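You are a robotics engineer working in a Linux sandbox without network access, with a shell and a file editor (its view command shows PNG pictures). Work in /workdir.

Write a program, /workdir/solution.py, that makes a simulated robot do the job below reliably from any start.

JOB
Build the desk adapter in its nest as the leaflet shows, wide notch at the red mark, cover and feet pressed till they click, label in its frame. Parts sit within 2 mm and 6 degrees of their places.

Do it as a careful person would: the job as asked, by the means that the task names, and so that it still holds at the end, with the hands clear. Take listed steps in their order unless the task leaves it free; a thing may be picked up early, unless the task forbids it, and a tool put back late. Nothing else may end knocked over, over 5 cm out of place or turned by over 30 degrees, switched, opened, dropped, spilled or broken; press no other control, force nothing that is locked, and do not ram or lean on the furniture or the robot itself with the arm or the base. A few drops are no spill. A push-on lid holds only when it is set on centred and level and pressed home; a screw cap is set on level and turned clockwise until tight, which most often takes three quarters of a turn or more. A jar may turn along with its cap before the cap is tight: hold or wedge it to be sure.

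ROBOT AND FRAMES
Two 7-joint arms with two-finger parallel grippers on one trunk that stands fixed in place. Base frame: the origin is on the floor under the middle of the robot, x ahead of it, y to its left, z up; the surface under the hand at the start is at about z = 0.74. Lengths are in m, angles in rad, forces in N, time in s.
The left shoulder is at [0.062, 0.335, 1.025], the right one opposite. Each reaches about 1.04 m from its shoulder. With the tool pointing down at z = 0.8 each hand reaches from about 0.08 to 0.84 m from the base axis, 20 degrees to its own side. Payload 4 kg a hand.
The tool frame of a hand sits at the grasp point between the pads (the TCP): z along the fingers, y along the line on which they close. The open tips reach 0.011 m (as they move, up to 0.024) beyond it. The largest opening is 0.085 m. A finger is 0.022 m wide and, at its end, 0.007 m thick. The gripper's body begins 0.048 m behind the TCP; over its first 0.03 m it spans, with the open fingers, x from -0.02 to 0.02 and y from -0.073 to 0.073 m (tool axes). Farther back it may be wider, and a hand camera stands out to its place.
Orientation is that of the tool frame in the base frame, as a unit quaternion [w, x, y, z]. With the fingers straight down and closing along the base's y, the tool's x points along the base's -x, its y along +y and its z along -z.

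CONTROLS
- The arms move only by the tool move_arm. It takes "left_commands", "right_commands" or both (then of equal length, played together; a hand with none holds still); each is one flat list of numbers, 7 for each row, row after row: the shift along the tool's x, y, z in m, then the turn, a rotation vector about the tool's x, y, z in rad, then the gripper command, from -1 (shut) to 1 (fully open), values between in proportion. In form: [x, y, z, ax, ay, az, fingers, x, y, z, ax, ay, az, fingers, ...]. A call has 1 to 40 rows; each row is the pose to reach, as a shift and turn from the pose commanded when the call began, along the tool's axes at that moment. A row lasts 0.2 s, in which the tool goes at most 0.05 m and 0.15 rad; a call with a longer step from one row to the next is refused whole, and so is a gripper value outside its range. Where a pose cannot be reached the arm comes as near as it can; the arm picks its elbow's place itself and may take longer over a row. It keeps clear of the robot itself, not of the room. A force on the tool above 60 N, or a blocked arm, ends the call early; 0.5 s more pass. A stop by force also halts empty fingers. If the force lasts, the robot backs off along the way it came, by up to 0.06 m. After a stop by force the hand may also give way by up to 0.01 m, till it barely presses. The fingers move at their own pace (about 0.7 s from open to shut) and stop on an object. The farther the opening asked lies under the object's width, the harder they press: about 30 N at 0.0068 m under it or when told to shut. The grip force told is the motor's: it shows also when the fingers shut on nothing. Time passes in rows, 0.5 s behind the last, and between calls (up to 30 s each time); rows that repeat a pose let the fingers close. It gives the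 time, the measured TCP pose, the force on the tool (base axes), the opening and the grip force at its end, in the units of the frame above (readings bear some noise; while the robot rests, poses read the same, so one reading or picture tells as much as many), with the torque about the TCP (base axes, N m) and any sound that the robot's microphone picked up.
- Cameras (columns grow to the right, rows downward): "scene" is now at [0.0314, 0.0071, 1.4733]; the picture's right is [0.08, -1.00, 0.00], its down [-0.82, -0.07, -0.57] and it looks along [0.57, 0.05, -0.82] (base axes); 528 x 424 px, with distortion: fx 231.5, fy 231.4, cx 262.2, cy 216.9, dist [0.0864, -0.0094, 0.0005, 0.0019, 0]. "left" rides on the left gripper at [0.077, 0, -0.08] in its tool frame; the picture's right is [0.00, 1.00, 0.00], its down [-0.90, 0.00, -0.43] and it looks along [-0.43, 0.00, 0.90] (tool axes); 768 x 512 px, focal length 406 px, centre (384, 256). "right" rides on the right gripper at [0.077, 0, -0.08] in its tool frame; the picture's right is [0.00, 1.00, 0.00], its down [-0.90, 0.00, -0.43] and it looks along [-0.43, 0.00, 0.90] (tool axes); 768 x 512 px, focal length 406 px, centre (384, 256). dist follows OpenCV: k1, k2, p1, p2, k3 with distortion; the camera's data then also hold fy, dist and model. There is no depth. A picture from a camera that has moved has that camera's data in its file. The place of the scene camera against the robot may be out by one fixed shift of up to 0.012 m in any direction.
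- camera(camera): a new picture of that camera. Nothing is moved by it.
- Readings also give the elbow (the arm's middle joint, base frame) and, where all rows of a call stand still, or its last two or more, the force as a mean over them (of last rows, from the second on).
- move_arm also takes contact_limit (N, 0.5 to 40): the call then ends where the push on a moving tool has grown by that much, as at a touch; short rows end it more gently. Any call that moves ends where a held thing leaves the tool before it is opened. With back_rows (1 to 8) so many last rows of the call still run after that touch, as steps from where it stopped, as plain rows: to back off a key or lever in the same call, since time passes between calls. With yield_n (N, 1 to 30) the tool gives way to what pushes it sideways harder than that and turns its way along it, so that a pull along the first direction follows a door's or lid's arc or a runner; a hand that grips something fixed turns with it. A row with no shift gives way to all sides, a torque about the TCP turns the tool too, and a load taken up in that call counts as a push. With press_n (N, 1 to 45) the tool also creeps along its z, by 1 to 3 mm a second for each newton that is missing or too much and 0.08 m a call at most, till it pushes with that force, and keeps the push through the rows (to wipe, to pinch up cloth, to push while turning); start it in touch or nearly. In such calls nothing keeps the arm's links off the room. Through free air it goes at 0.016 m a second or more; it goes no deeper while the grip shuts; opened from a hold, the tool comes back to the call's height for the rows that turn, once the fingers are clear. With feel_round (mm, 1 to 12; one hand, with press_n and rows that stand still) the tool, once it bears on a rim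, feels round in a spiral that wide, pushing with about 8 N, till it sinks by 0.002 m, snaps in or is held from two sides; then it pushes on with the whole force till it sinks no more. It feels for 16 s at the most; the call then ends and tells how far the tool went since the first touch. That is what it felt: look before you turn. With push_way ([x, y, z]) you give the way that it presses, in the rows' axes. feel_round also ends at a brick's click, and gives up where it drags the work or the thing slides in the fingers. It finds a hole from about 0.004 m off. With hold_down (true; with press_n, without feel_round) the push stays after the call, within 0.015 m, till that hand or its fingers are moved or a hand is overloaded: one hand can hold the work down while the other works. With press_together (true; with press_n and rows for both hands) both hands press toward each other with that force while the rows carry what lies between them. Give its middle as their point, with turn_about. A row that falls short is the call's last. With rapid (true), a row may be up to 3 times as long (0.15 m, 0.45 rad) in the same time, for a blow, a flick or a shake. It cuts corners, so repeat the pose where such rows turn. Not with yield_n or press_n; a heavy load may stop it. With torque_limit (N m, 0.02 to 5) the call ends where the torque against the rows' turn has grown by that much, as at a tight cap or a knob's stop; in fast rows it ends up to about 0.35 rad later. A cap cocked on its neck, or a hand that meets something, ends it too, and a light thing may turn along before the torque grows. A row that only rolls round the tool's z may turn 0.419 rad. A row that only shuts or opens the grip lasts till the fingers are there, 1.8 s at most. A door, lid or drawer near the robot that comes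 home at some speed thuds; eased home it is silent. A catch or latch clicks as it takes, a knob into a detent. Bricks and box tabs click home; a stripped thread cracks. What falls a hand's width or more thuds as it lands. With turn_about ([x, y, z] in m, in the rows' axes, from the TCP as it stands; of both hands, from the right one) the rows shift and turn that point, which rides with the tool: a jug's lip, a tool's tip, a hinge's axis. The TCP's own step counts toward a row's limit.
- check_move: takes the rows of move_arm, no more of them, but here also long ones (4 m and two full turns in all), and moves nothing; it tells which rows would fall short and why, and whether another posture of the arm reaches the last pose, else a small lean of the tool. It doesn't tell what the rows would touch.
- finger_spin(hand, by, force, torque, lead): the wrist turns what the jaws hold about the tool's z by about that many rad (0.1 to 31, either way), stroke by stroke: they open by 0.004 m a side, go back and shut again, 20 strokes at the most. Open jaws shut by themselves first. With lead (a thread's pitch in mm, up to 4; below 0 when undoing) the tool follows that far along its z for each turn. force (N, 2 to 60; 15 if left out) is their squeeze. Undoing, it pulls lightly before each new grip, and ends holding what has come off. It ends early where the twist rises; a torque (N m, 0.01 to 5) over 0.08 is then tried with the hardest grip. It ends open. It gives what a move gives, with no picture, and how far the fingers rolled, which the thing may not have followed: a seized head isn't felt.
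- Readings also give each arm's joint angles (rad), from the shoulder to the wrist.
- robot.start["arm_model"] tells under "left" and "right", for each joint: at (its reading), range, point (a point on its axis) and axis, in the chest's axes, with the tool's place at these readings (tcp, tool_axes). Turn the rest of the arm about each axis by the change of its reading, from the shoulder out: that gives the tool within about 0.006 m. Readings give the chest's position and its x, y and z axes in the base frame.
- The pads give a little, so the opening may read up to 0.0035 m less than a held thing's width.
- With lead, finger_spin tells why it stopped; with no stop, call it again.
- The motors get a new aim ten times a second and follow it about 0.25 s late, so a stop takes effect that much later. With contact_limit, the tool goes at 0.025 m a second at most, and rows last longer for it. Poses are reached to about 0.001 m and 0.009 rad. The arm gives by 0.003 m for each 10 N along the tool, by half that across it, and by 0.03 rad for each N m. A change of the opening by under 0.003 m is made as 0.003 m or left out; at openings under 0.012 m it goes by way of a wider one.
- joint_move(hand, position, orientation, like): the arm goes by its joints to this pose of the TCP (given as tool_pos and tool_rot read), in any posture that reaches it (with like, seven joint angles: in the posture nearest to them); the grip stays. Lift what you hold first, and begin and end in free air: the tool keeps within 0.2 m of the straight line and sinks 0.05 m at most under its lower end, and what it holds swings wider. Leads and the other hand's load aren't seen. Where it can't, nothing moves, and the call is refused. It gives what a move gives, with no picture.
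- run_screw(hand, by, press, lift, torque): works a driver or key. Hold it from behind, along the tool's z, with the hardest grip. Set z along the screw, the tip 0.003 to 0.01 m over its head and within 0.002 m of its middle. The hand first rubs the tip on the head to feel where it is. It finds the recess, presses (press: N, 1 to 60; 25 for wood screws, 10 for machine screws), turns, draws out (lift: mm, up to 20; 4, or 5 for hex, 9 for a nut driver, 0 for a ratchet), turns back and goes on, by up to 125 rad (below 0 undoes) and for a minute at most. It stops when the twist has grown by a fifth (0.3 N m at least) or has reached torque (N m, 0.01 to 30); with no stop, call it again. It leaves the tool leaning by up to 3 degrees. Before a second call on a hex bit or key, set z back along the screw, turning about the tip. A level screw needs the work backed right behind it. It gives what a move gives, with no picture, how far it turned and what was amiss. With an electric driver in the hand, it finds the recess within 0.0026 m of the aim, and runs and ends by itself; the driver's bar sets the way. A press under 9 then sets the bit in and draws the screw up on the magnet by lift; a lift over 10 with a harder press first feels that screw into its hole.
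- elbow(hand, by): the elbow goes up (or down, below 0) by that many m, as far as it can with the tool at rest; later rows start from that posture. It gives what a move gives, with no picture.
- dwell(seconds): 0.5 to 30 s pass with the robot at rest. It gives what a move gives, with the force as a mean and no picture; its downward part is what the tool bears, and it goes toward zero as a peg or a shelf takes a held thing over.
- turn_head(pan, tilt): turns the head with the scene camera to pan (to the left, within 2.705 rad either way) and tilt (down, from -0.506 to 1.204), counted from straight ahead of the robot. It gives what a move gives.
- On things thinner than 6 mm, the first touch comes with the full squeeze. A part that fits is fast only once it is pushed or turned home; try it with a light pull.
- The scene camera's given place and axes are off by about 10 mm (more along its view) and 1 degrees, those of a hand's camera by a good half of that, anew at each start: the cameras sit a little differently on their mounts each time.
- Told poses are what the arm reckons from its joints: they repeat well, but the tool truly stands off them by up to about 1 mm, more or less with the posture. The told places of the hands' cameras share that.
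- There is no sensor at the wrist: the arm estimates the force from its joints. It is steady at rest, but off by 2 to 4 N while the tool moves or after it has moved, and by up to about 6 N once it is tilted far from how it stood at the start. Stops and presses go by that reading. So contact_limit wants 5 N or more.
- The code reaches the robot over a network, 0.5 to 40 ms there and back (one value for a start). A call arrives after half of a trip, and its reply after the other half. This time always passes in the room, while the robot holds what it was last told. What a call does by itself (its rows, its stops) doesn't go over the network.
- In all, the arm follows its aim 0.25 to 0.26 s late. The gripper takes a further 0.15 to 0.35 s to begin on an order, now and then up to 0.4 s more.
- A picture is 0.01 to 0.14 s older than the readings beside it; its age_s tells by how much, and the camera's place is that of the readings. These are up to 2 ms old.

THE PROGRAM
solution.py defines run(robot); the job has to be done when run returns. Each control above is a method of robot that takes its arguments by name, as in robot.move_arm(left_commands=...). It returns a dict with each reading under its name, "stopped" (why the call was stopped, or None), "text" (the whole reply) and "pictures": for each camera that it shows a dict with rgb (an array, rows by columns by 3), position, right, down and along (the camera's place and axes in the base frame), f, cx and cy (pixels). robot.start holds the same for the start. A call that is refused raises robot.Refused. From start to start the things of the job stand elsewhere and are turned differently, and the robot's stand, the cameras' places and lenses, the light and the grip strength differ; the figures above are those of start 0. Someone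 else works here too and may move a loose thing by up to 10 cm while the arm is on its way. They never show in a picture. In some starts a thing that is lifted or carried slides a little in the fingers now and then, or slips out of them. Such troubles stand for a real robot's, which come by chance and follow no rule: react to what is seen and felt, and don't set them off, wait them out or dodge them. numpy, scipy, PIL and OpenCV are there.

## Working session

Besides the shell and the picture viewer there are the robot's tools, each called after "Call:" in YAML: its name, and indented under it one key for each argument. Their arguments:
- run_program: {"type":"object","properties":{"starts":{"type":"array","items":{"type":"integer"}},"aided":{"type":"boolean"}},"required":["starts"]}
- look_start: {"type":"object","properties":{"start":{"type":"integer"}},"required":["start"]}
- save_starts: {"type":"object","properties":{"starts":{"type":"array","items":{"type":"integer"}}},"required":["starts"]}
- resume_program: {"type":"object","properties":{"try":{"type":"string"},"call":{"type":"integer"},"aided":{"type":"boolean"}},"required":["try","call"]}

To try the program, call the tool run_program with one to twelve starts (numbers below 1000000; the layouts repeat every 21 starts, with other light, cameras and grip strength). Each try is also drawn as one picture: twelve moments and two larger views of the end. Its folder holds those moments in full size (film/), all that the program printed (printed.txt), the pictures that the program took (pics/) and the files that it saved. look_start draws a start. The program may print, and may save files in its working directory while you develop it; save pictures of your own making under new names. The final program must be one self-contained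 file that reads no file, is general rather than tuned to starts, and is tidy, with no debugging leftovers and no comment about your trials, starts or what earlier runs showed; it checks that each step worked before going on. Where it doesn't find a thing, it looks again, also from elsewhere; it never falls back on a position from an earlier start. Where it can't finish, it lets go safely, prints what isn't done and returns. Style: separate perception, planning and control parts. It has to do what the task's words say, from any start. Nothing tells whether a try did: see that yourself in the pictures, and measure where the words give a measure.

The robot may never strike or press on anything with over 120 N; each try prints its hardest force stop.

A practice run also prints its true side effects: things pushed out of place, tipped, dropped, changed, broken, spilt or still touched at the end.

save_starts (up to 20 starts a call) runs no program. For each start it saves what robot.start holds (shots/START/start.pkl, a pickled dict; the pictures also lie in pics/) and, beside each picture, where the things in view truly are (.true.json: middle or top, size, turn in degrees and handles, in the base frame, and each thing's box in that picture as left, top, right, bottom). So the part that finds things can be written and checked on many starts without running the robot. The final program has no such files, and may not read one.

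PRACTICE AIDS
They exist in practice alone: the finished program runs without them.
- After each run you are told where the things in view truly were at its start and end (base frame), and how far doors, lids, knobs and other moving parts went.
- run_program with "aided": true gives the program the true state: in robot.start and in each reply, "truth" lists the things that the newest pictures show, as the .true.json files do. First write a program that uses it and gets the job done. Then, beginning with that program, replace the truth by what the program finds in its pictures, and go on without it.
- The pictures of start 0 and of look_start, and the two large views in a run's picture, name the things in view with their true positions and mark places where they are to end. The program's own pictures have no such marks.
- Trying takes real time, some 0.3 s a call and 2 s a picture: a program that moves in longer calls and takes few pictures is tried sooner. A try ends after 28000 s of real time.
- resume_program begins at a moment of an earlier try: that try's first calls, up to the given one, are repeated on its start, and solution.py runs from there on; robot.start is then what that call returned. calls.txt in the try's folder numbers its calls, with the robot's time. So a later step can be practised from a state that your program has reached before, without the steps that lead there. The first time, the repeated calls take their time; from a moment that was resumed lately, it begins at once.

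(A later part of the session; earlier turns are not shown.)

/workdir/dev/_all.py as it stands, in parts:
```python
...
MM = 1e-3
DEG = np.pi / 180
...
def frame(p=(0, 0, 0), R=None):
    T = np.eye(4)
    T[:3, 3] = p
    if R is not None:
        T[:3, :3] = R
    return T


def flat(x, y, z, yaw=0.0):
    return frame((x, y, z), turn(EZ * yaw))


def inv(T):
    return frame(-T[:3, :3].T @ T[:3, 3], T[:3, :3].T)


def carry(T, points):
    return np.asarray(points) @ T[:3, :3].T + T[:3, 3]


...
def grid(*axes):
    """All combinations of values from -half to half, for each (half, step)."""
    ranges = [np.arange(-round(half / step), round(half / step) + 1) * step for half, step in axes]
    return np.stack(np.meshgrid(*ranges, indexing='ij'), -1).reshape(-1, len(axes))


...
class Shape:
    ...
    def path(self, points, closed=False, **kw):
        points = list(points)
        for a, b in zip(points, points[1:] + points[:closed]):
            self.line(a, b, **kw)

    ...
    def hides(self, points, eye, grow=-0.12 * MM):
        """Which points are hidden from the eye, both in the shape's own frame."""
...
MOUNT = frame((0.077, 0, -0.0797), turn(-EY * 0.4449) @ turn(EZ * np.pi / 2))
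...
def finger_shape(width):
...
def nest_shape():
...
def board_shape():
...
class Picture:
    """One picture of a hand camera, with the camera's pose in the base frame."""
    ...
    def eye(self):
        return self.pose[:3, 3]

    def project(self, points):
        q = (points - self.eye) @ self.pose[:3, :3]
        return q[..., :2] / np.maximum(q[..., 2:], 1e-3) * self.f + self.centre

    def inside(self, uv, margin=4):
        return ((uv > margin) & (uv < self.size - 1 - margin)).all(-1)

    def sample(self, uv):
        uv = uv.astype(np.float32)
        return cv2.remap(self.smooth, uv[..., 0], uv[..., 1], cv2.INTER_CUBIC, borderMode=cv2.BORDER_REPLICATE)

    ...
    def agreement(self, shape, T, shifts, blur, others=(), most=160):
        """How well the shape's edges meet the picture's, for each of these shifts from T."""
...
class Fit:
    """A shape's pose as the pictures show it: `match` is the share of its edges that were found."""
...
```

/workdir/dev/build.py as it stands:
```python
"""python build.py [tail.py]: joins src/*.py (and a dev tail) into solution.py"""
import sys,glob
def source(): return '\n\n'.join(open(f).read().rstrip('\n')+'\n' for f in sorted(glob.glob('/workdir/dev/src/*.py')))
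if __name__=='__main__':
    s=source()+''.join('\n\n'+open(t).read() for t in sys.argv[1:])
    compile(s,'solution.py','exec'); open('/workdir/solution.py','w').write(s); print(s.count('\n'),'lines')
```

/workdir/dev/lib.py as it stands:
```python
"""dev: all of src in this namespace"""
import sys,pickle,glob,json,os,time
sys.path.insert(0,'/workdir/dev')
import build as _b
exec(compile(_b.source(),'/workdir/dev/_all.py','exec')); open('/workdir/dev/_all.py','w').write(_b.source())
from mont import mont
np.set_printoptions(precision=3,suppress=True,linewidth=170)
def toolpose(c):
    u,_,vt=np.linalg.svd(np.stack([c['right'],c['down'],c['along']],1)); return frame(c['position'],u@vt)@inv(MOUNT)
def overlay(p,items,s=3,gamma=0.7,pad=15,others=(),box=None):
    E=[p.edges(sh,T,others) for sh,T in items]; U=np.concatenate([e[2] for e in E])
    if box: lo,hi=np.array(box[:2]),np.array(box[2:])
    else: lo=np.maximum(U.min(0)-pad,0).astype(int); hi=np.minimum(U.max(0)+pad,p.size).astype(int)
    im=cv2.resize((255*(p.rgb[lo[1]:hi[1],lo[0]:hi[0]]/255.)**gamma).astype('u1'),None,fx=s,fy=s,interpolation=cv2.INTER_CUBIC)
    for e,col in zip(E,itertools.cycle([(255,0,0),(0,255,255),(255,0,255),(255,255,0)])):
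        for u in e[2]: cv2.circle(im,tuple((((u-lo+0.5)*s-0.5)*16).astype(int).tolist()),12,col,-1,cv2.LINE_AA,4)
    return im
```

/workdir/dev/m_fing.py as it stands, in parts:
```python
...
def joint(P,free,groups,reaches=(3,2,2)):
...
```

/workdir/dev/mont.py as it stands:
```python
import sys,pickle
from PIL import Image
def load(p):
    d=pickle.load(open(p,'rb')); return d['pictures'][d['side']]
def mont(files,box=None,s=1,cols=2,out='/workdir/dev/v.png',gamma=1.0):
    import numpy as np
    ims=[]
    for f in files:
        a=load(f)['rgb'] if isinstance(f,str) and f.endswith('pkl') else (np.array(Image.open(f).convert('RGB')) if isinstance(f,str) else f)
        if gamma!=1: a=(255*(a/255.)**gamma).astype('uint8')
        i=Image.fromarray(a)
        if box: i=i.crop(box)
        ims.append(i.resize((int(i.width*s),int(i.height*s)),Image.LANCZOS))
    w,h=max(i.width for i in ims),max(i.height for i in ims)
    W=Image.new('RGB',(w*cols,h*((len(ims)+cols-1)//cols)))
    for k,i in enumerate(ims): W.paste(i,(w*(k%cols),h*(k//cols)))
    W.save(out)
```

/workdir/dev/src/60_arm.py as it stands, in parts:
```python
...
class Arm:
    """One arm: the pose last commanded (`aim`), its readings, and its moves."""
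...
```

Call:
run_program:
  starts: [0]
  aided: true

```text
start 0: the program ran to its end; ended at 32 s after 31 calls; force stops 0; side effects: desk label is still touched; picture: runs/011_start0/film.png
truly, at the start (base frame, m): lower shell middle [0.424, -0.122, 0.749], turned 119.0 degrees; shield channel middle [0.697, -0.167, 0.752], turned -123.0 degrees; finished circuit board middle [0.403, -0.001, 0.75], turned 62.0 degrees; grey inlet middle [0.737, 0.03, 0.752], turned 7.0 degrees; orange output block middle [0.737, -0.069, 0.752], turned 153.0 degrees; blue thermal pad middle [0.706, 0.192, 0.759], turned -88.0 degrees; copper shield can middle [0.538, -0.197, 0.752], turned 22.0 degrees; rating label middle [0.529, 0.361, 0.816], turned -88.0 degrees; desk adapter cover middle [0.416, 0.137, 0.75], turned 26.0 degrees; rubber foot middle [0.584, 0.256, 0.746], turned -26.0 degrees; rubber foot middle [0.602, -0.015, 0.746], turned 26.0 degrees; rubber foot middle [0.503, 0.225, 0.746], turned -3.0 degrees; rubber foot middle [0.721, 0.37, 0.746], turned -37.0 degrees; label feeder middle [0.584, 0.362, 0.777], turned -88.0 degrees; brown capacitor middle [0.596, 0.521, 0.764], turned -90.0 degrees; mains inlet middle [0.532, 0.508, 0.758], turned -90.0 degrees
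truly, at the end (base frame, m): lower shell middle [0.424, -0.122, 0.749], turned 119.0 degrees; shield channel middle [0.697, -0.167, 0.752], turned -123.0 degrees; finished circuit board middle [0.403, -0.001, 0.75], turned 62.0 degrees; grey inlet middle [0.737, 0.03, 0.752], turned 7.0 degrees; orange output block middle [0.737, -0.069, 0.752], turned 153.0 degrees; blue thermal pad middle [0.706, 0.192, 0.759], turned -88.0 degrees; copper shield can middle [0.538, -0.197, 0.752], turned 22.0 degrees; rating label middle [0.469, 0.358, 0.837], turned -85.0 degrees; desk adapter cover middle [0.416, 0.137, 0.75], turned 26.0 degrees; rubber foot middle [0.602, -0.015, 0.746], turned 26.0 degrees; rubber foot middle [0.503, 0.247, 0.746], turned 5.0 degrees; rubber foot middle [0.721, 0.37, 0.746], turned -37.0 degrees; label feeder middle [0.584, 0.362, 0.777], turned -88.0 degrees; mains inlet middle [0.532, 0.508, 0.758], turned -90.0 degrees; green capacitor middle [0.532, 0.553, 0.76], turned -90.0 degrees; brown capacitor middle [0.596, 0.521, 0.764], turned -90.0 degrees
ut the tool's z of: [4.189, -3.142]
chest position: [-0.0001, 0.0001, 1.0248]
chest axes: [[1.0, 0.0, 0.0], [0.0, 1.0, 0.0], [0.0, 0.0, 1.0]]
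head pan, tilt: [0.08, 0.96]
gripped [{'name': 'rating label', 'centre': [0.529, 0.361, 0.816], 'size': [0.034, 0.056, 0.0], 'yaw': -88.0, 'tilt': 0, 'foot_top_z': [0.815, 0.816]}]
right go True [0.4977 0.334  0.8175] None [ 2.4 -1.3 -0.7] 0.0004 ['right_joint angles: [0.637, 1.421, -0.063, 1.201, 1.045, -1.239, 1.159]', 'right_elbow: [0.398, -0.0872, 1.0879]']
pull0 [{'name': 'rating label', 'centre': [0.523, 0.36, 0.817], 'size': [0.034, 0.056, 0.0], 'yaw': -88.0, 'tilt': 2, 'foot_top_z': [0.816, 0.818]}]
right go True [0.49   0.3337 0.8209] None [ 2.5 -1.  -1.6] 0.0004 ['right_joint angles: [0.641, 1.407, -0.068, 1.236, 1.037, -1.244, 1.183]', 'right_elbow: [0.396, -0.086, 1.094]']
pull1 [{'name': 'rating label', 'centre': [0.516, 0.359, 0.82], 'size': [0.034, 0.056, 0.0], 'yaw': -88.0, 'tilt': 2, 'foot_top_z': [0.819, 0.821]}]
right go True [0.4738 0.3336 0.8262] None [ 3.1  0.3 -2.5] 0.0004 ['right_joint angles: [0.651, 1.381, -0.08, 1.299, 1.016, -1.25, 1.227]', 'right_elbow: [0.3923, -0.0838, 1.1052]']
pull2 [{'name': 'rating label', 'centre': [0.499, 0.359, 0.825], 'size': [0.034, 0.056, 0.0], 'yaw': -88.0, 'tilt': 2, 'foot_top_z': [0.824, 0.826]}]
right go True [0.4541 0.3326 0.8324] None [ 3.   0.5 -2.4] 0.0004 ['right_joint angles: [0.663, 1.353, -0.093, 1.375, 0.988, -1.26, 1.279]', 'right_elbow: [0.3871, -0.0821, 1.1169]']
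pull3 [{'name': 'rating label', 'centre': [0.48, 0.358, 0.832], 'size': [0.034, 0.056, 0.0], 'yaw': -88.0, 'tilt': 2, 'foot_top_z': [0.831, 0.833]}]
right go True [0.4544 0.3321 0.8626] None [ 1.  -0.4 -1.8] 0.0004 ['right_joint angles: [0.66, 1.286, -0.098, 1.415, 0.993, -1.243, 1.26]', 'right_elbow: [0.3818, -0.0871, 1.144]']
right go True [0.4546 0.3323 0.8625] None [ 2.7 -2.  -0.2] 0.0004 ['right_joint angles: [0.571, 1.306, -0.255, 1.41, 1.079, -1.14, 0.525]', 'right_elbow: [0.4051, -0.1161, 1.1361]']
rolled [{'name': 'rating label', 'centre': [0.472, 0.358, 0.842], 'size': [0.034, 0.056, 0.0], 'yaw': -88.0, 'tilt': 47, 'foot_top_z': [0.822, 0.863]}]
right go True [0.4543 0.3325 0.8627] None [ 3.2 -1.4 -0.4] 0.0004 ['right_joint angles: [0.661, 1.286, -0.096, 1.414, 0.993, -1.243, 1.257]', 'right_elbow: [0.3819, -0.0871, 1.1439]']
opened [{'name': 'rating label', 'centre': [0.469, 0.358, 0.837], 'size': [0.034, 0.056, 0.0], 'yaw': -85.0, 'tilt': 73, 'foot_top_z': [0.809, 0.864]}]
```

```bash
cd /workdir/dev; head -32 ../runs/011_start0/printed.txt | cut -c1-200 | grep -v "^left_\|chest"; ls ../runs/011_start0/pics/*.png | tr '\n' ' ' | sed 's#../runs/011_start0/pics/##g'; python -c "
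from mont import *; import glob
L=sorted(glob.glob('../runs/011_start0/pics/*left.png'))[1:]; R=sorted(glob.glob('../runs/011_start0/pics/*right.png'))[1:]
mont([f for k in (1,2,4,7,8) for f in (L[k],R[k])],s=0.62,cols=4)"
```

```text
(np.float64(0.5300039828754443), np.float64(1.2217817170110847), np.float64(-1.4099971246030631), np.float64(-0.9824140843797724))
left go True [0.5    0.4695 0.9298] None [-0.2 -1.   3. ] 0.0851 ['left_joint angles: [-0.379, 0.586, 0.307, 1.56, -0.576, 1.292, -0.852]', 'left_elbow: [0.2759, 0.4218, 1.3739]']
1.0000000000000002 (np.float64(0.6143424046568571), np.float64(1.2655450645647464), np.float64(-2.1351213228477754), np.float64(-1.120269246994137)) (np.float64(0.6143424046568571), np.float64(1.26554
[0.5560177268076234, 1.0840785039104381, 0.0, 1.4953520021049402, 1.1186569716848354, -1.3022197715778092, 1.0707611834552502] True clock: 12.4
right_tool_pos: [0.5076, 0.2641, 0.9556]
right_tool_rot: [-0.011, -0.012, 0.708, 0.706]
right_wrist_force: [1.5, 0.0, 3.2]
right_ft_torque: [-0.15, 0.07, -0.51]
right_width: 0.0851
right_gripper_force: 0.0
right_joint angles: [0.539, 1.082, -0.024, 1.497, 1.133, -1.283, 1.079]
right_elbow: [0.381, -0.144, 1.2231]
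head pan, tilt: [0.08, 0.96]
right go True [0.5072 0.2646 0.8153] None [ 1.1 -0.1  0.3] 0.0296 ['right_joint angles: [0.534, 1.386, -0.038, 1.344, 1.11, -1.346, 1.225]', 'right_elbow: [0.4189, -0.124, 1.1019]']
before [{'name': 'rating label', 'centre': [0.529, 0.361, 0.816], 'size': [0.034, 0.056, 0.0], 'yaw': -88.0, 'tilt': 0, 'foot_top_z': [0.815, 0.816]}]
True None
around [{'name': 'rating label', 'centre': [0.529, 0.361, 0.816], 'size': [0.034, 0.056, 0.0], 'yaw': -88.0, 'tilt': 0, 'foot_top_z': [0.815, 0.816]}]
clock: 19.7
000_left.png 000_right.png 000_scene.png 005_left.png 006_right.png 009_left.png 010_right.png 012_left.png 013_right.png 015_left.png 016_right.png 018_left.png 019_right.png 022_left.png 023_right.png 025_left.png 026_right.png 030_left.png 031_right.png 034_left.png 035_right.png 
```

View /workdir/dev/v.png

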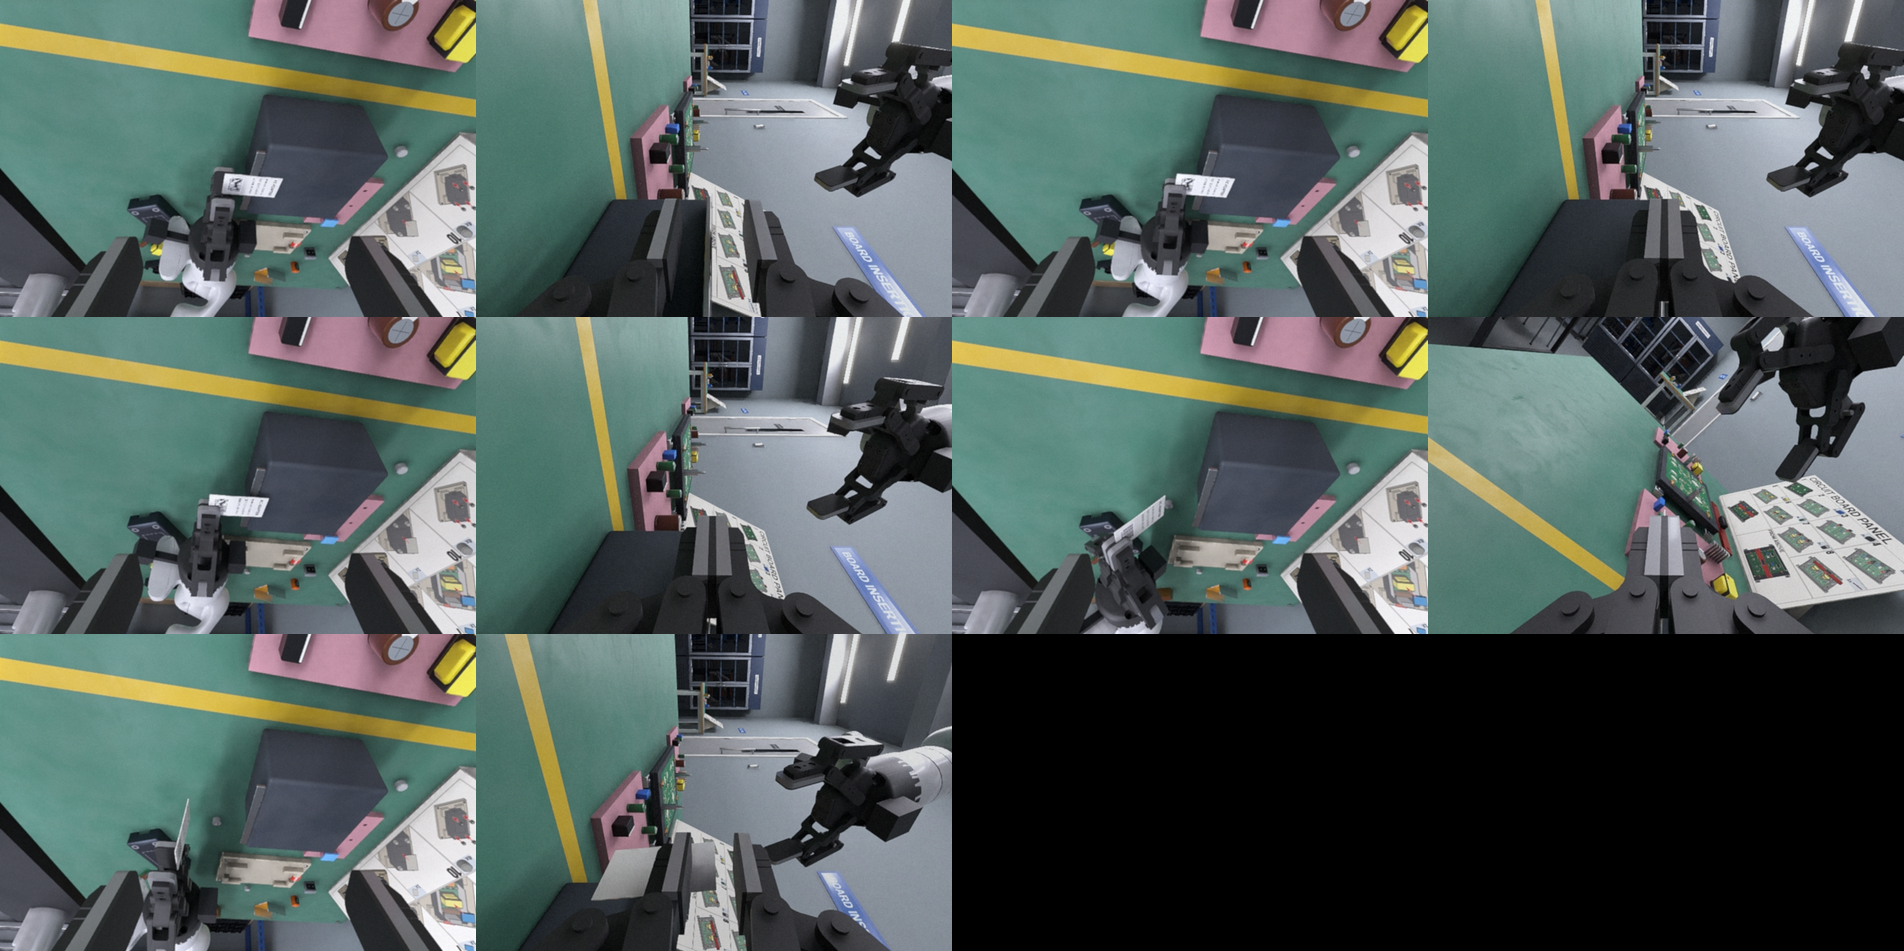

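```bash
cd /workdir/dev; tail -8 ../runs/011_start0/calls.txt; cat > x_label2.py <<'EOF'
def run(robot):
    def tr(n,cam='left'):
        r=robot.camera(camera=cam); print(n,[(t['centre'],t['yaw'],t['tilt'],t['foot_top_z']) for t in r['truth'] if 'rating' in t['name']])
    tr('now','right')
    for k in range(3):
        robot.dwell(seconds=1.0); tr(k,'right')
    r=robot.move_arm(right_commands=[0,0,0,0,0,0,0.3]); tr('wide','right')
    r=robot.move_arm(right_commands=[0,0,-0.03,0,0,0,0.3]); tr('back','right')
    robot.dwell(seconds=1.0); tr('end')
EOF
cp x_label2.py ../solution.py
```

```text
24 26.7 s move_arm
25 28.9 s move_arm
26 28.9 s camera
27 28.9 s camera
28 31.0 s move_arm
29 32.1 s move_arm
30 32.1 s camera
31 32.2 s camera
```

Call:
resume_program:
  try: "011_start0"
  call: 31
  aided: true

```text
start 0: the program ran to its end; ended at 41 s after 13 calls; force stops 0; side effects: desk label is still touched; picture: runs/012_start0/film.png
truly, at the start (base frame, m): lower shell middle [0.424, -0.122, 0.749], turned 119.0 degrees; shield channel middle [0.697, -0.167, 0.752], turned -123.0 degrees; finished circuit board middle [0.403, -0.001, 0.75], turned 62.0 degrees; grey inlet middle [0.737, 0.03, 0.752], turned 7.0 degrees; orange output block middle [0.737, -0.069, 0.752], turned 153.0 degrees; blue thermal pad middle [0.706, 0.192, 0.759], turned -88.0 degrees; copper shield can middle [0.538, -0.197, 0.752], turned 22.0 degrees; rating label middle [0.529, 0.361, 0.816], turned -88.0 degrees; desk adapter cover middle [0.416, 0.137, 0.75], turned 26.0 degrees; rubber foot middle [0.584, 0.256, 0.746], turned -26.0 degrees; rubber foot middle [0.602, -0.015, 0.746], turned 26.0 degrees; rubber foot middle [0.503, 0.225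, 0.746], turned -3.0 degrees; rubber foot middle [0.721, 0.37, 0.746], turned -37.0 degrees; label feeder middle [0.584, 0.362, 0.777], turned -88.0 degrees; brown capacitor middle [0.596, 0.521, 0.764], turned -90.0 degrees; mains inlet middle [0.532, 0.508, 0.758], turned -90.0 degrees
truly, at the end (base frame, m): lower shell middle [0.424, -0.122, 0.749], turned 119.0 degrees; shield channel middle [0.697, -0.167, 0.752], turned -123.0 degrees; finished circuit board middle [0.403, -0.001, 0.75], turned 62.0 degrees; grey inlet middle [0.737, 0.03, 0.752], turned 7.0 degrees; orange output block middle [0.737, -0.069, 0.752], turned 153.0 degrees; blue thermal pad middle [0.706, 0.192, 0.759], turned -88.0 degrees; copper shield can middle [0.538, -0.197, 0.752], turned 22.0 degrees; rating label middle [0.466, 0.324, 0.818], turned -87.0 degrees; desk adapter cover middle [0.416, 0.137, 0.75], turned 26.0 degrees; rubber foot middle [0.602, -0.015, 0.746], turned 26.0 degrees; rubber foot middle [0.503, 0.247, 0.746], turned 5.0 degrees; rubber foot middle [0.721, 0.37, 0.746], turned -37.0 degrees; label feeder middle [0.584, 0.362, 0.777], turned -88.0 degrees; mains inlet middle [0.532, 0.508, 0.758], turned -90.0 degrees; green capacitor middle [0.532, 0.553, 0.76], turned -90.0 degrees; brown capacitor middle [0.596, 0.521, 0.764], turned -90.0 degrees
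now [([0.469, 0.358, 0.837], -85.0, 71, [0.81, 0.864])]
0 [([0.467, 0.358, 0.836], -86.0, 80, [0.808, 0.864])]
1 [([0.465, 0.358, 0.836], -87.0, 85, [0.808, 0.864])]
2 [([0.466, 0.358, 0.836], -87.0, 84, [0.808, 0.864])]
wide [([0.465, 0.354, 0.819], -87.0, 86, [0.79, 0.847])]
back [([0.467, 0.324, 0.818], -87.0, 82, [0.789, 0.846])]
end [([0.466, 0.324, 0.818], -87.0, 86, [0.789, 0.846])]
```

```bash
cd /workdir/dev
cat > data.py <<'EOF'
from lib import *
FS=finger_shape(0.0851)
def calibrate(p):
    p.pose=MOUNT
    G=grid(*[(0.021,0.0015)]*3); T=frame(G[p.agreement(FS,np.eye(4),G,3.0,most=100).argmax()])
    f=Fit(FS,T,[p],[.008]*3+[.012]*3,(10,5,3,2)); m=inv(f.T)@MOUNT; p.pose=p.tool@m; return m
def truths(n):
    out=[]
    for c in('scene','left','right'):
        for t in json.load(open(f'/workdir/shots/{n}/pics/000_{c}.true.json'))['things']:
            if not any(t['name']==o['name'] and t['centre']==o['centre'] for o in out): out.append(t)
    return out
STARTS=sorted(int(n) for n in os.listdir('/workdir/shots'))
def startpics(n):
    s=pickle.load(open(f'/workdir/shots/{n}/start.pkl','rb')); f=f'/workdir/shots/{n}/mount.pk'
    P=[Picture(s['pictures'][k],toolpose(s['pictures'][k]),MOUNT,0.0851) for k in('left','right')]
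    if not os.path.exists(f): pickle.dump([calibrate(p) for p in P],open(f,'wb'))
    for p,m in zip(P,pickle.load(open(f,'rb'))): p.pose=p.tool@m
    return P
NAMES={'lower shell':'shell','shield channel':'channel','finished circuit board':'board','grey inlet':'inlet','orange output block':'block','blue thermal pad':'pad','copper shield can':'can','rating label':'label','desk adapter cover':'cover','rubber foot':'foot','label feeder':'feeder','small parts holder':'holder'}
def tpose(t):
    k=NAMES.get(t['name']); T=flat(*t['centre'][:2],t['foot_top_z'][0],t['yaw']*DEG)
    if k=='inlet': T=T@frame((0,-0.00145,0))
    if k=='block': T=T@frame((0,0.00145,0))
    return k,T
EOF
python - <<'EOF'
from data import *
print(STARTS)
tiles={}
for n in STARTS:
    for p in startpics(n):
        for t in truths(n):
            k,T=tpose(t)
            if k is None: continue
            c=np.array(t['centre']); uv=p.project(c); d=(c-p.eye)@p.pose[:3,2]; r=int(max(t['size'])*0.75*p.f/d)+4
            if not p.inside(uv,r*0.6): continue
            im=cv2.getRectSubPix(p.rgb,(2*r,2*r),tuple(uv)); tiles.setdefault(k,[]).append(cv2.resize(im,(88,88),interpolation=cv2.INTER_CUBIC))
ims=[]
for k,v in tiles.items():
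    print(k,len(v)); v=[v[i] for i in np.linspace(0,len(v)-1,20).astype(int)]; ims+=v
mont(ims,cols=20)
EOF
```

```text
[0, 1, 2, 3, 4, 5, 6, 7, 8, 9, 10, 11, 12, 13, 14, 15, 16, 17, 18, 19, 20, 21, 22, 25, 29, 30, 31, 32, 33, 34, 35, 36, 37, 38, 39, 40, 41, 46, 67]
pad 68
label 38
foot 210
feeder 39
channel 54
inlet 62
block 59
can 63
shell 53
board 57
cover 42
holder 35
```

View /workdir/dev/v.png

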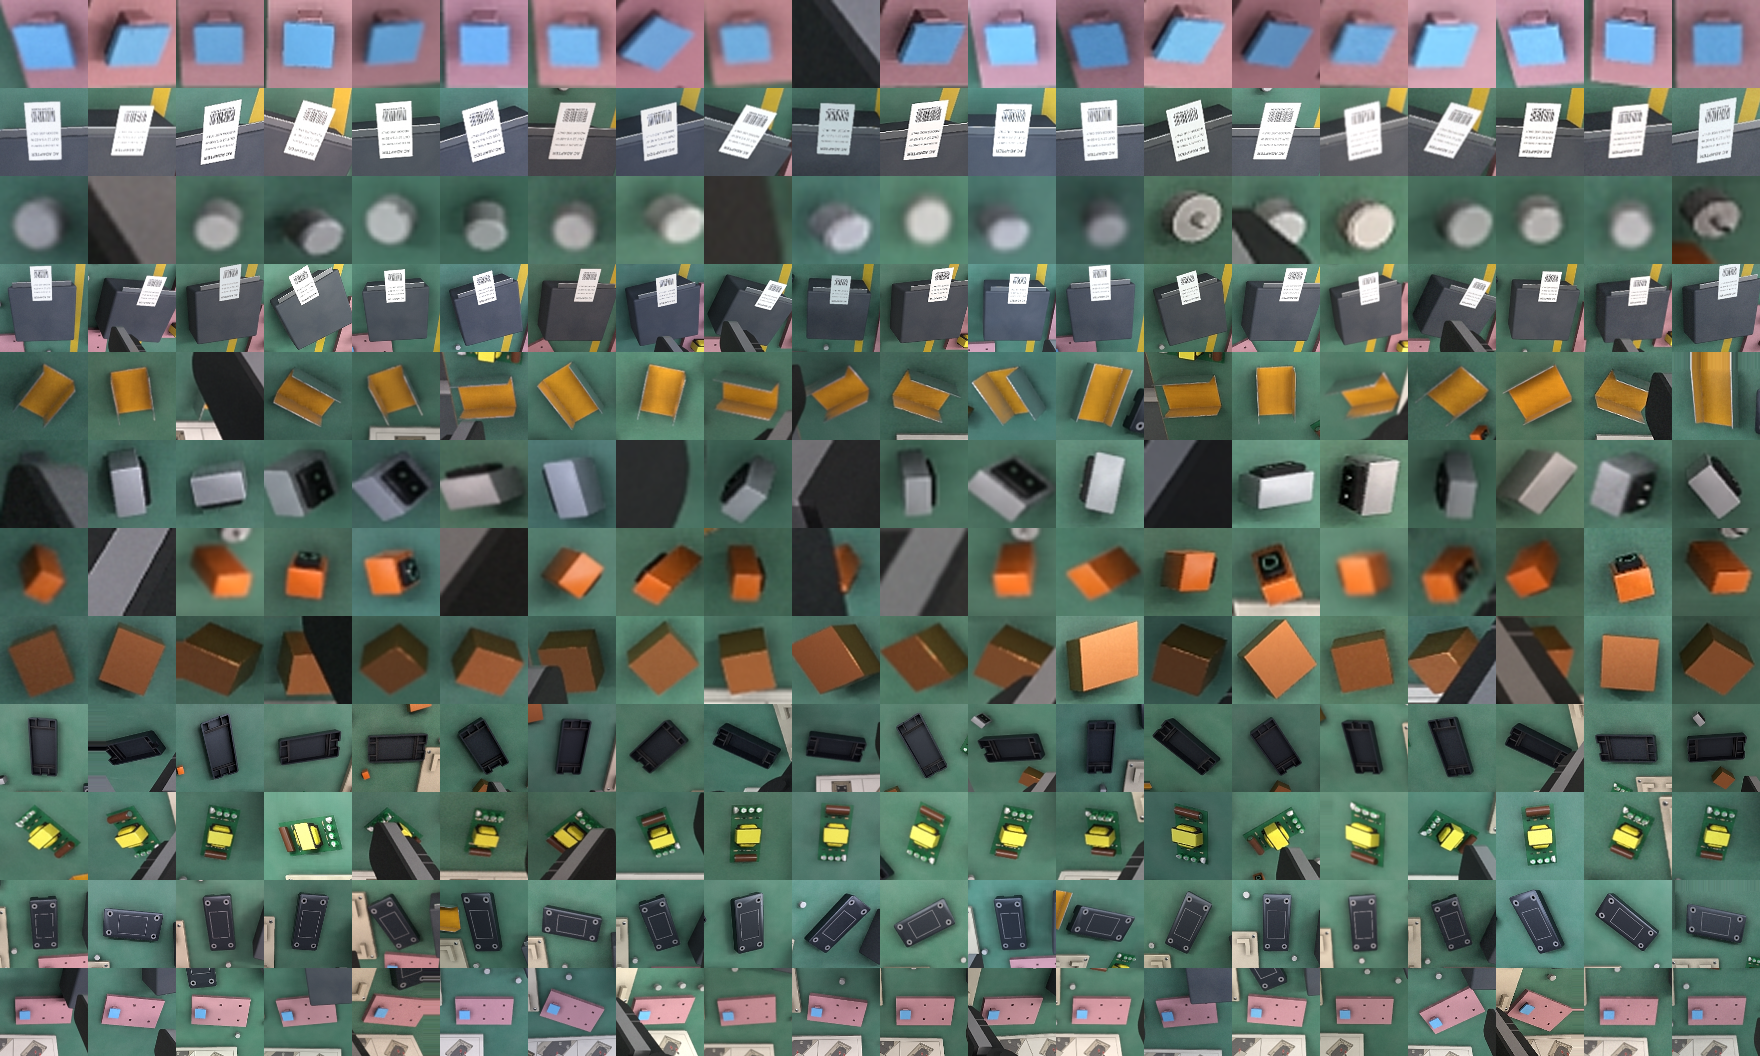

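```bash
cd /workdir/dev; cat > col.py <<'EOF'
from data import *
def matcol(p):
    c=p.smooth[::6,::6].reshape(-1,3); g=(c[:,1]>1.2*c[:,0])&(c[:,1]>0.98*c[:,2])&(c[:,1]>40); return np.median(c[g],0),g.mean()
SP={'pad':[(0,0,3)],'label':[(0,-3,0)],'foot':[(0,0,12)],'feeder':[(30,0,75),(-30,20,75)],'channel':[(0,0,1),(0,25,1)],'inlet':[(0,0,24)],'block':[(0,0,24)],'can':[(0,0,24)],'shell':[(0,0,3.6),(0,25,3.6)],'board':[(0,0,21)],'cover':[(0,0,20),(0,45,20)],'holder':[(-20,25,6)]}
if __name__=='__main__':
  D={};M=[]
  for n in STARTS:
    for p in startpics(n):
        m,sh=matcol(p); M.append([*m,sh])
        for t in truths(n):
            k,T=tpose(t)
            if k is None or t['tilt']: continue
            for q in SP[k]:
                P=carry(T,np.array([q])*MM); uv=p.project(P)
                if not p.inside(uv,8)[0] or FS.hides(carry(inv(p.tool),P),carry(inv(p.tool),p.eye),0.004)[0]: continue
                c=np.log(p.sample(uv[None])[0,0].clip(0)+10)-np.log(m+10)
                D.setdefault(k,[]).append([c[1],c[0]-c[1],c[2]-c[1]])
  M=np.array(M); print(np.percentile(M,[0,10,50,90,100],axis=0)); print(np.percentile(np.log((M[:,[0,2]]+10)/(M[:,1:2]+10)),[0,50,100],axis=0))
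  for k,v in D.items(): print(f'{k:8s}',len(v),*np.percentile(np.array(v),[1,10,50,90,99],axis=0).T.round(2))
EOF
python col.py
```

```text
[[ 58.977  91.812  84.122   0.379]
 [ 71.752 109.882  93.364   0.45 ]
 [ 83.189 125.92  109.982   0.538]
 [ 95.446 143.92  125.663   0.614]
 [103.041 155.628 145.352   0.677]]
[[-0.485 -0.199]
 [-0.376 -0.132]
 [-0.305 -0.039]]
pad      61 [0.13 0.24 0.32 0.38 0.42] [-0.07 -0.07 -0.05 -0.01  0.03] [0.24 0.32 0.39 0.4  0.42]
label    39 [0.49 0.53 0.64 0.72 0.75] [0.31 0.35 0.37 0.4  0.44] [0.05 0.08 0.13 0.16 0.16]
foot     159 [0.07 0.24 0.33 0.43 0.48] [0.33 0.37 0.38 0.38 0.39] [0.11 0.13 0.14 0.15 0.15]
feeder   69 [-0.61 -0.54 -0.37 -0.29 -0.27] [0.31 0.32 0.33 0.35 0.36] [0.2  0.21 0.22 0.23 0.24]
shell    126 [-1.37 -1.15 -0.94 -0.56 -0.31] [0.28 0.28 0.31 0.33 0.34] [0.23 0.24 0.26 0.28 0.3 ]
channel  111 [-0.33 -0.18  0.    0.14  0.23] [0.09 0.54 0.73 0.74 0.75] [-1.2  -1.09 -0.97 -0.15  0.06]
block    49 [-0.32 -0.25 -0.1   0.08  0.21] [0.8  0.87 1.04 1.07 1.09] [-0.91 -0.84 -0.74 -0.37 -0.22]
can      50 [-0.78 -0.63 -0.45 -0.13  0.17] [0.77 0.79 0.83 0.86 0.87] [-0.38 -0.36 -0.33 -0.3  -0.27]
board    50 [0.39 0.47 0.58 0.65 0.73] [0.34 0.36 0.41 0.43 0.44] [-0.91 -0.89 -0.8  -0.5  -0.32]
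inlet    51 [-0.04  0.03  0.2   0.36  0.44] [0.34 0.35 0.36 0.37 0.38] [0.15 0.16 0.17 0.18 0.18]
cover    97 [-1.02 -0.97 -0.83 -0.53 -0.26] [0.27 0.28 0.31 0.32 0.34] [0.24 0.24 0.26 0.28 0.29]
holder   40 [-0.04  0.05  0.1   0.16  0.17] [0.65 0.66 0.67 0.67 0.69] [0.18 0.19 0.2  0.21 0.22]
```

```bash
cd /workdir/dev; cat > t1.py <<'EOF'
from col import *
def lp(f,mount=None):
    d=pickle.load(open(f,'rb')); c=d['pictures'][d['side']]; p=Picture(c,toolpose(c),MOUNT,d['last'][d['side']+'_width']); calibrate(p); return p
r='/workdir/runs/006_start0/'
def feat(p,P):
    m,_=matcol(p); c=np.log(p.sample(p.project(np.array([P]))[None])[0,0].clip(0)+10)-np.log(m+10); return np.array([c[1],c[0]-c[1]-0.375,c[2]-c[1]-0.14]).round(2)
if __name__=='__main__':
  for n in 'nest1 nest2 nest4 nest6'.split():
    p=lp(r+n+'.pkl'); T=flat(0.630,0.085,0.74,-np.pi/2); sh=nest_shape()
    G=np.c_[grid((0.03,0.002),(0.03,0.002)),np.zeros(961)]; T=frame(G[p.agreement(sh,T,G,3).argmax()])@T
    f=Fit(sh,T,[p],[.003,.003,.003,.01,.01,.03],(8,4,2)); print(f.T[:3,3],f.match,[feat(p,carry(f.T,np.array(q)*MM)) for q in((0,0,12),(48,0,12),(0,73,17.9))])
  for n in 'board1 board2 board3'.split():
    p=lp(r+n+'.pkl'); T=flat(0.403,-0.001,0.74,62*DEG); f=Fit(board_shape(),T,[p],[.003,.003,.003,.01,.01,.03],(8,4,2)); print(f.T[:3,3],f.match,[feat(p,carry(f.T,np.array(q)*MM)) for q in((0,34,13.5),(-3,-34,13),(20,20,1.6),(0,13,17.4))])
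  p=lp(r+'label0.pkl'); m,_=matcol(p)
  for u,v in((600,305),(20,480)): c=np.log(p.smooth[v,u]+10)-np.log(m+10); print(np.array([c[1],c[0]-c[1]-0.375,c[2]-c[1]-0.14]))
  a=lp(r+'foot0.pkl').rgb[205:275,355:425]; b=lp(r+'label1.pkl').rgb[258:328,597:667]; c=lp(r+'label3.pkl').rgb[65:135,45:115]; d=lp(r+'label3.pkl').rgb[220:290,195:265]; e=lp(r+'foot0.pkl').rgb[250:320,167:237]
  ims=[a,b,c,d,e]
  for n in (4,10,11,17,20,25,31,32,38,41):
    for t in truths(n):
      if t['tilt']==180:
        for p in startpics(n):
          uv=p.project(np.array(t['centre']))
          if p.inside(uv,20): ims.append(cv2.resize(cv2.getRectSubPix(p.rgb,(35,35),tuple(uv)),(70,70),interpolation=cv2.INTER_CUBIC))
  mont(ims[:15],s=4,cols=5)
EOF
python t1.py
```

```text
[0.61  0.085 0.74 ] 0.7375470219151428 [array([ 0.48,  0.05, -0.1 ], dtype=float32), array([ 0.46,  0.05, -0.09], dtype=float32), array([ 0.5 ,  0.18, -0.03], dtype=float32)]
[0.61  0.085 0.739] 0.8060764172223689 [array([ 0.46,  0.02, -0.09], dtype=float32), array([ 0.45,  0.03, -0.09], dtype=float32), array([ 0.34,  0.21, -0.03], dtype=float32)]
[0.61  0.085 0.74 ] 0.7574386952319803 [array([ 0.45, -0.  , -0.1 ], dtype=float32), array([ 0.44, -0.  , -0.1 ], dtype=float32), array([ 0.3 ,  0.14, -0.04], dtype=float32)]
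[0.61  0.085 0.74 ] 0.8327724739716591 [array([ 0.5 ,  0.05, -0.11], dtype=float32), array([ 0.47,  0.05, -0.1 ], dtype=float32), array([ 0.45,  0.22, -0.04], dtype=float32)]
[ 0.404 -0.001  0.74 ] 0.7055282338961961 [array([-0.08,  0.18, -0.07], dtype=float32), array([ 0.2 , -0.04, -0.  ], dtype=float32), array([ 0.13, -0.28, -0.16], dtype=float32), array([ 0.5 ,  0.04, -0.92], dtype=float32)]
[ 0.403 -0.001  0.739] 0.6685437021994206 [array([-0.02,  0.1 , -0.05], dtype=float32), array([ 0.52, -0.05, -0.05], dtype=float32), array([ 0.38, -0.12, -0.55], dtype=float32), array([ 0.28, -0.03, -0.62], dtype=float32)]
[0.402 0.    0.739] 0.7018246577837444 [array([-0.48,  0.33, -0.17], dtype=float32), array([ 0.06, -0.06,  0.02], dtype=float32), array([-0.16, -0.8 , -0.37], dtype=float32), array([ 0.4 ,  0.06, -1.27], dtype=float32)]
[ 0.327  0.048 -0.555]
[ 0.448 -0.052 -0.088]
```

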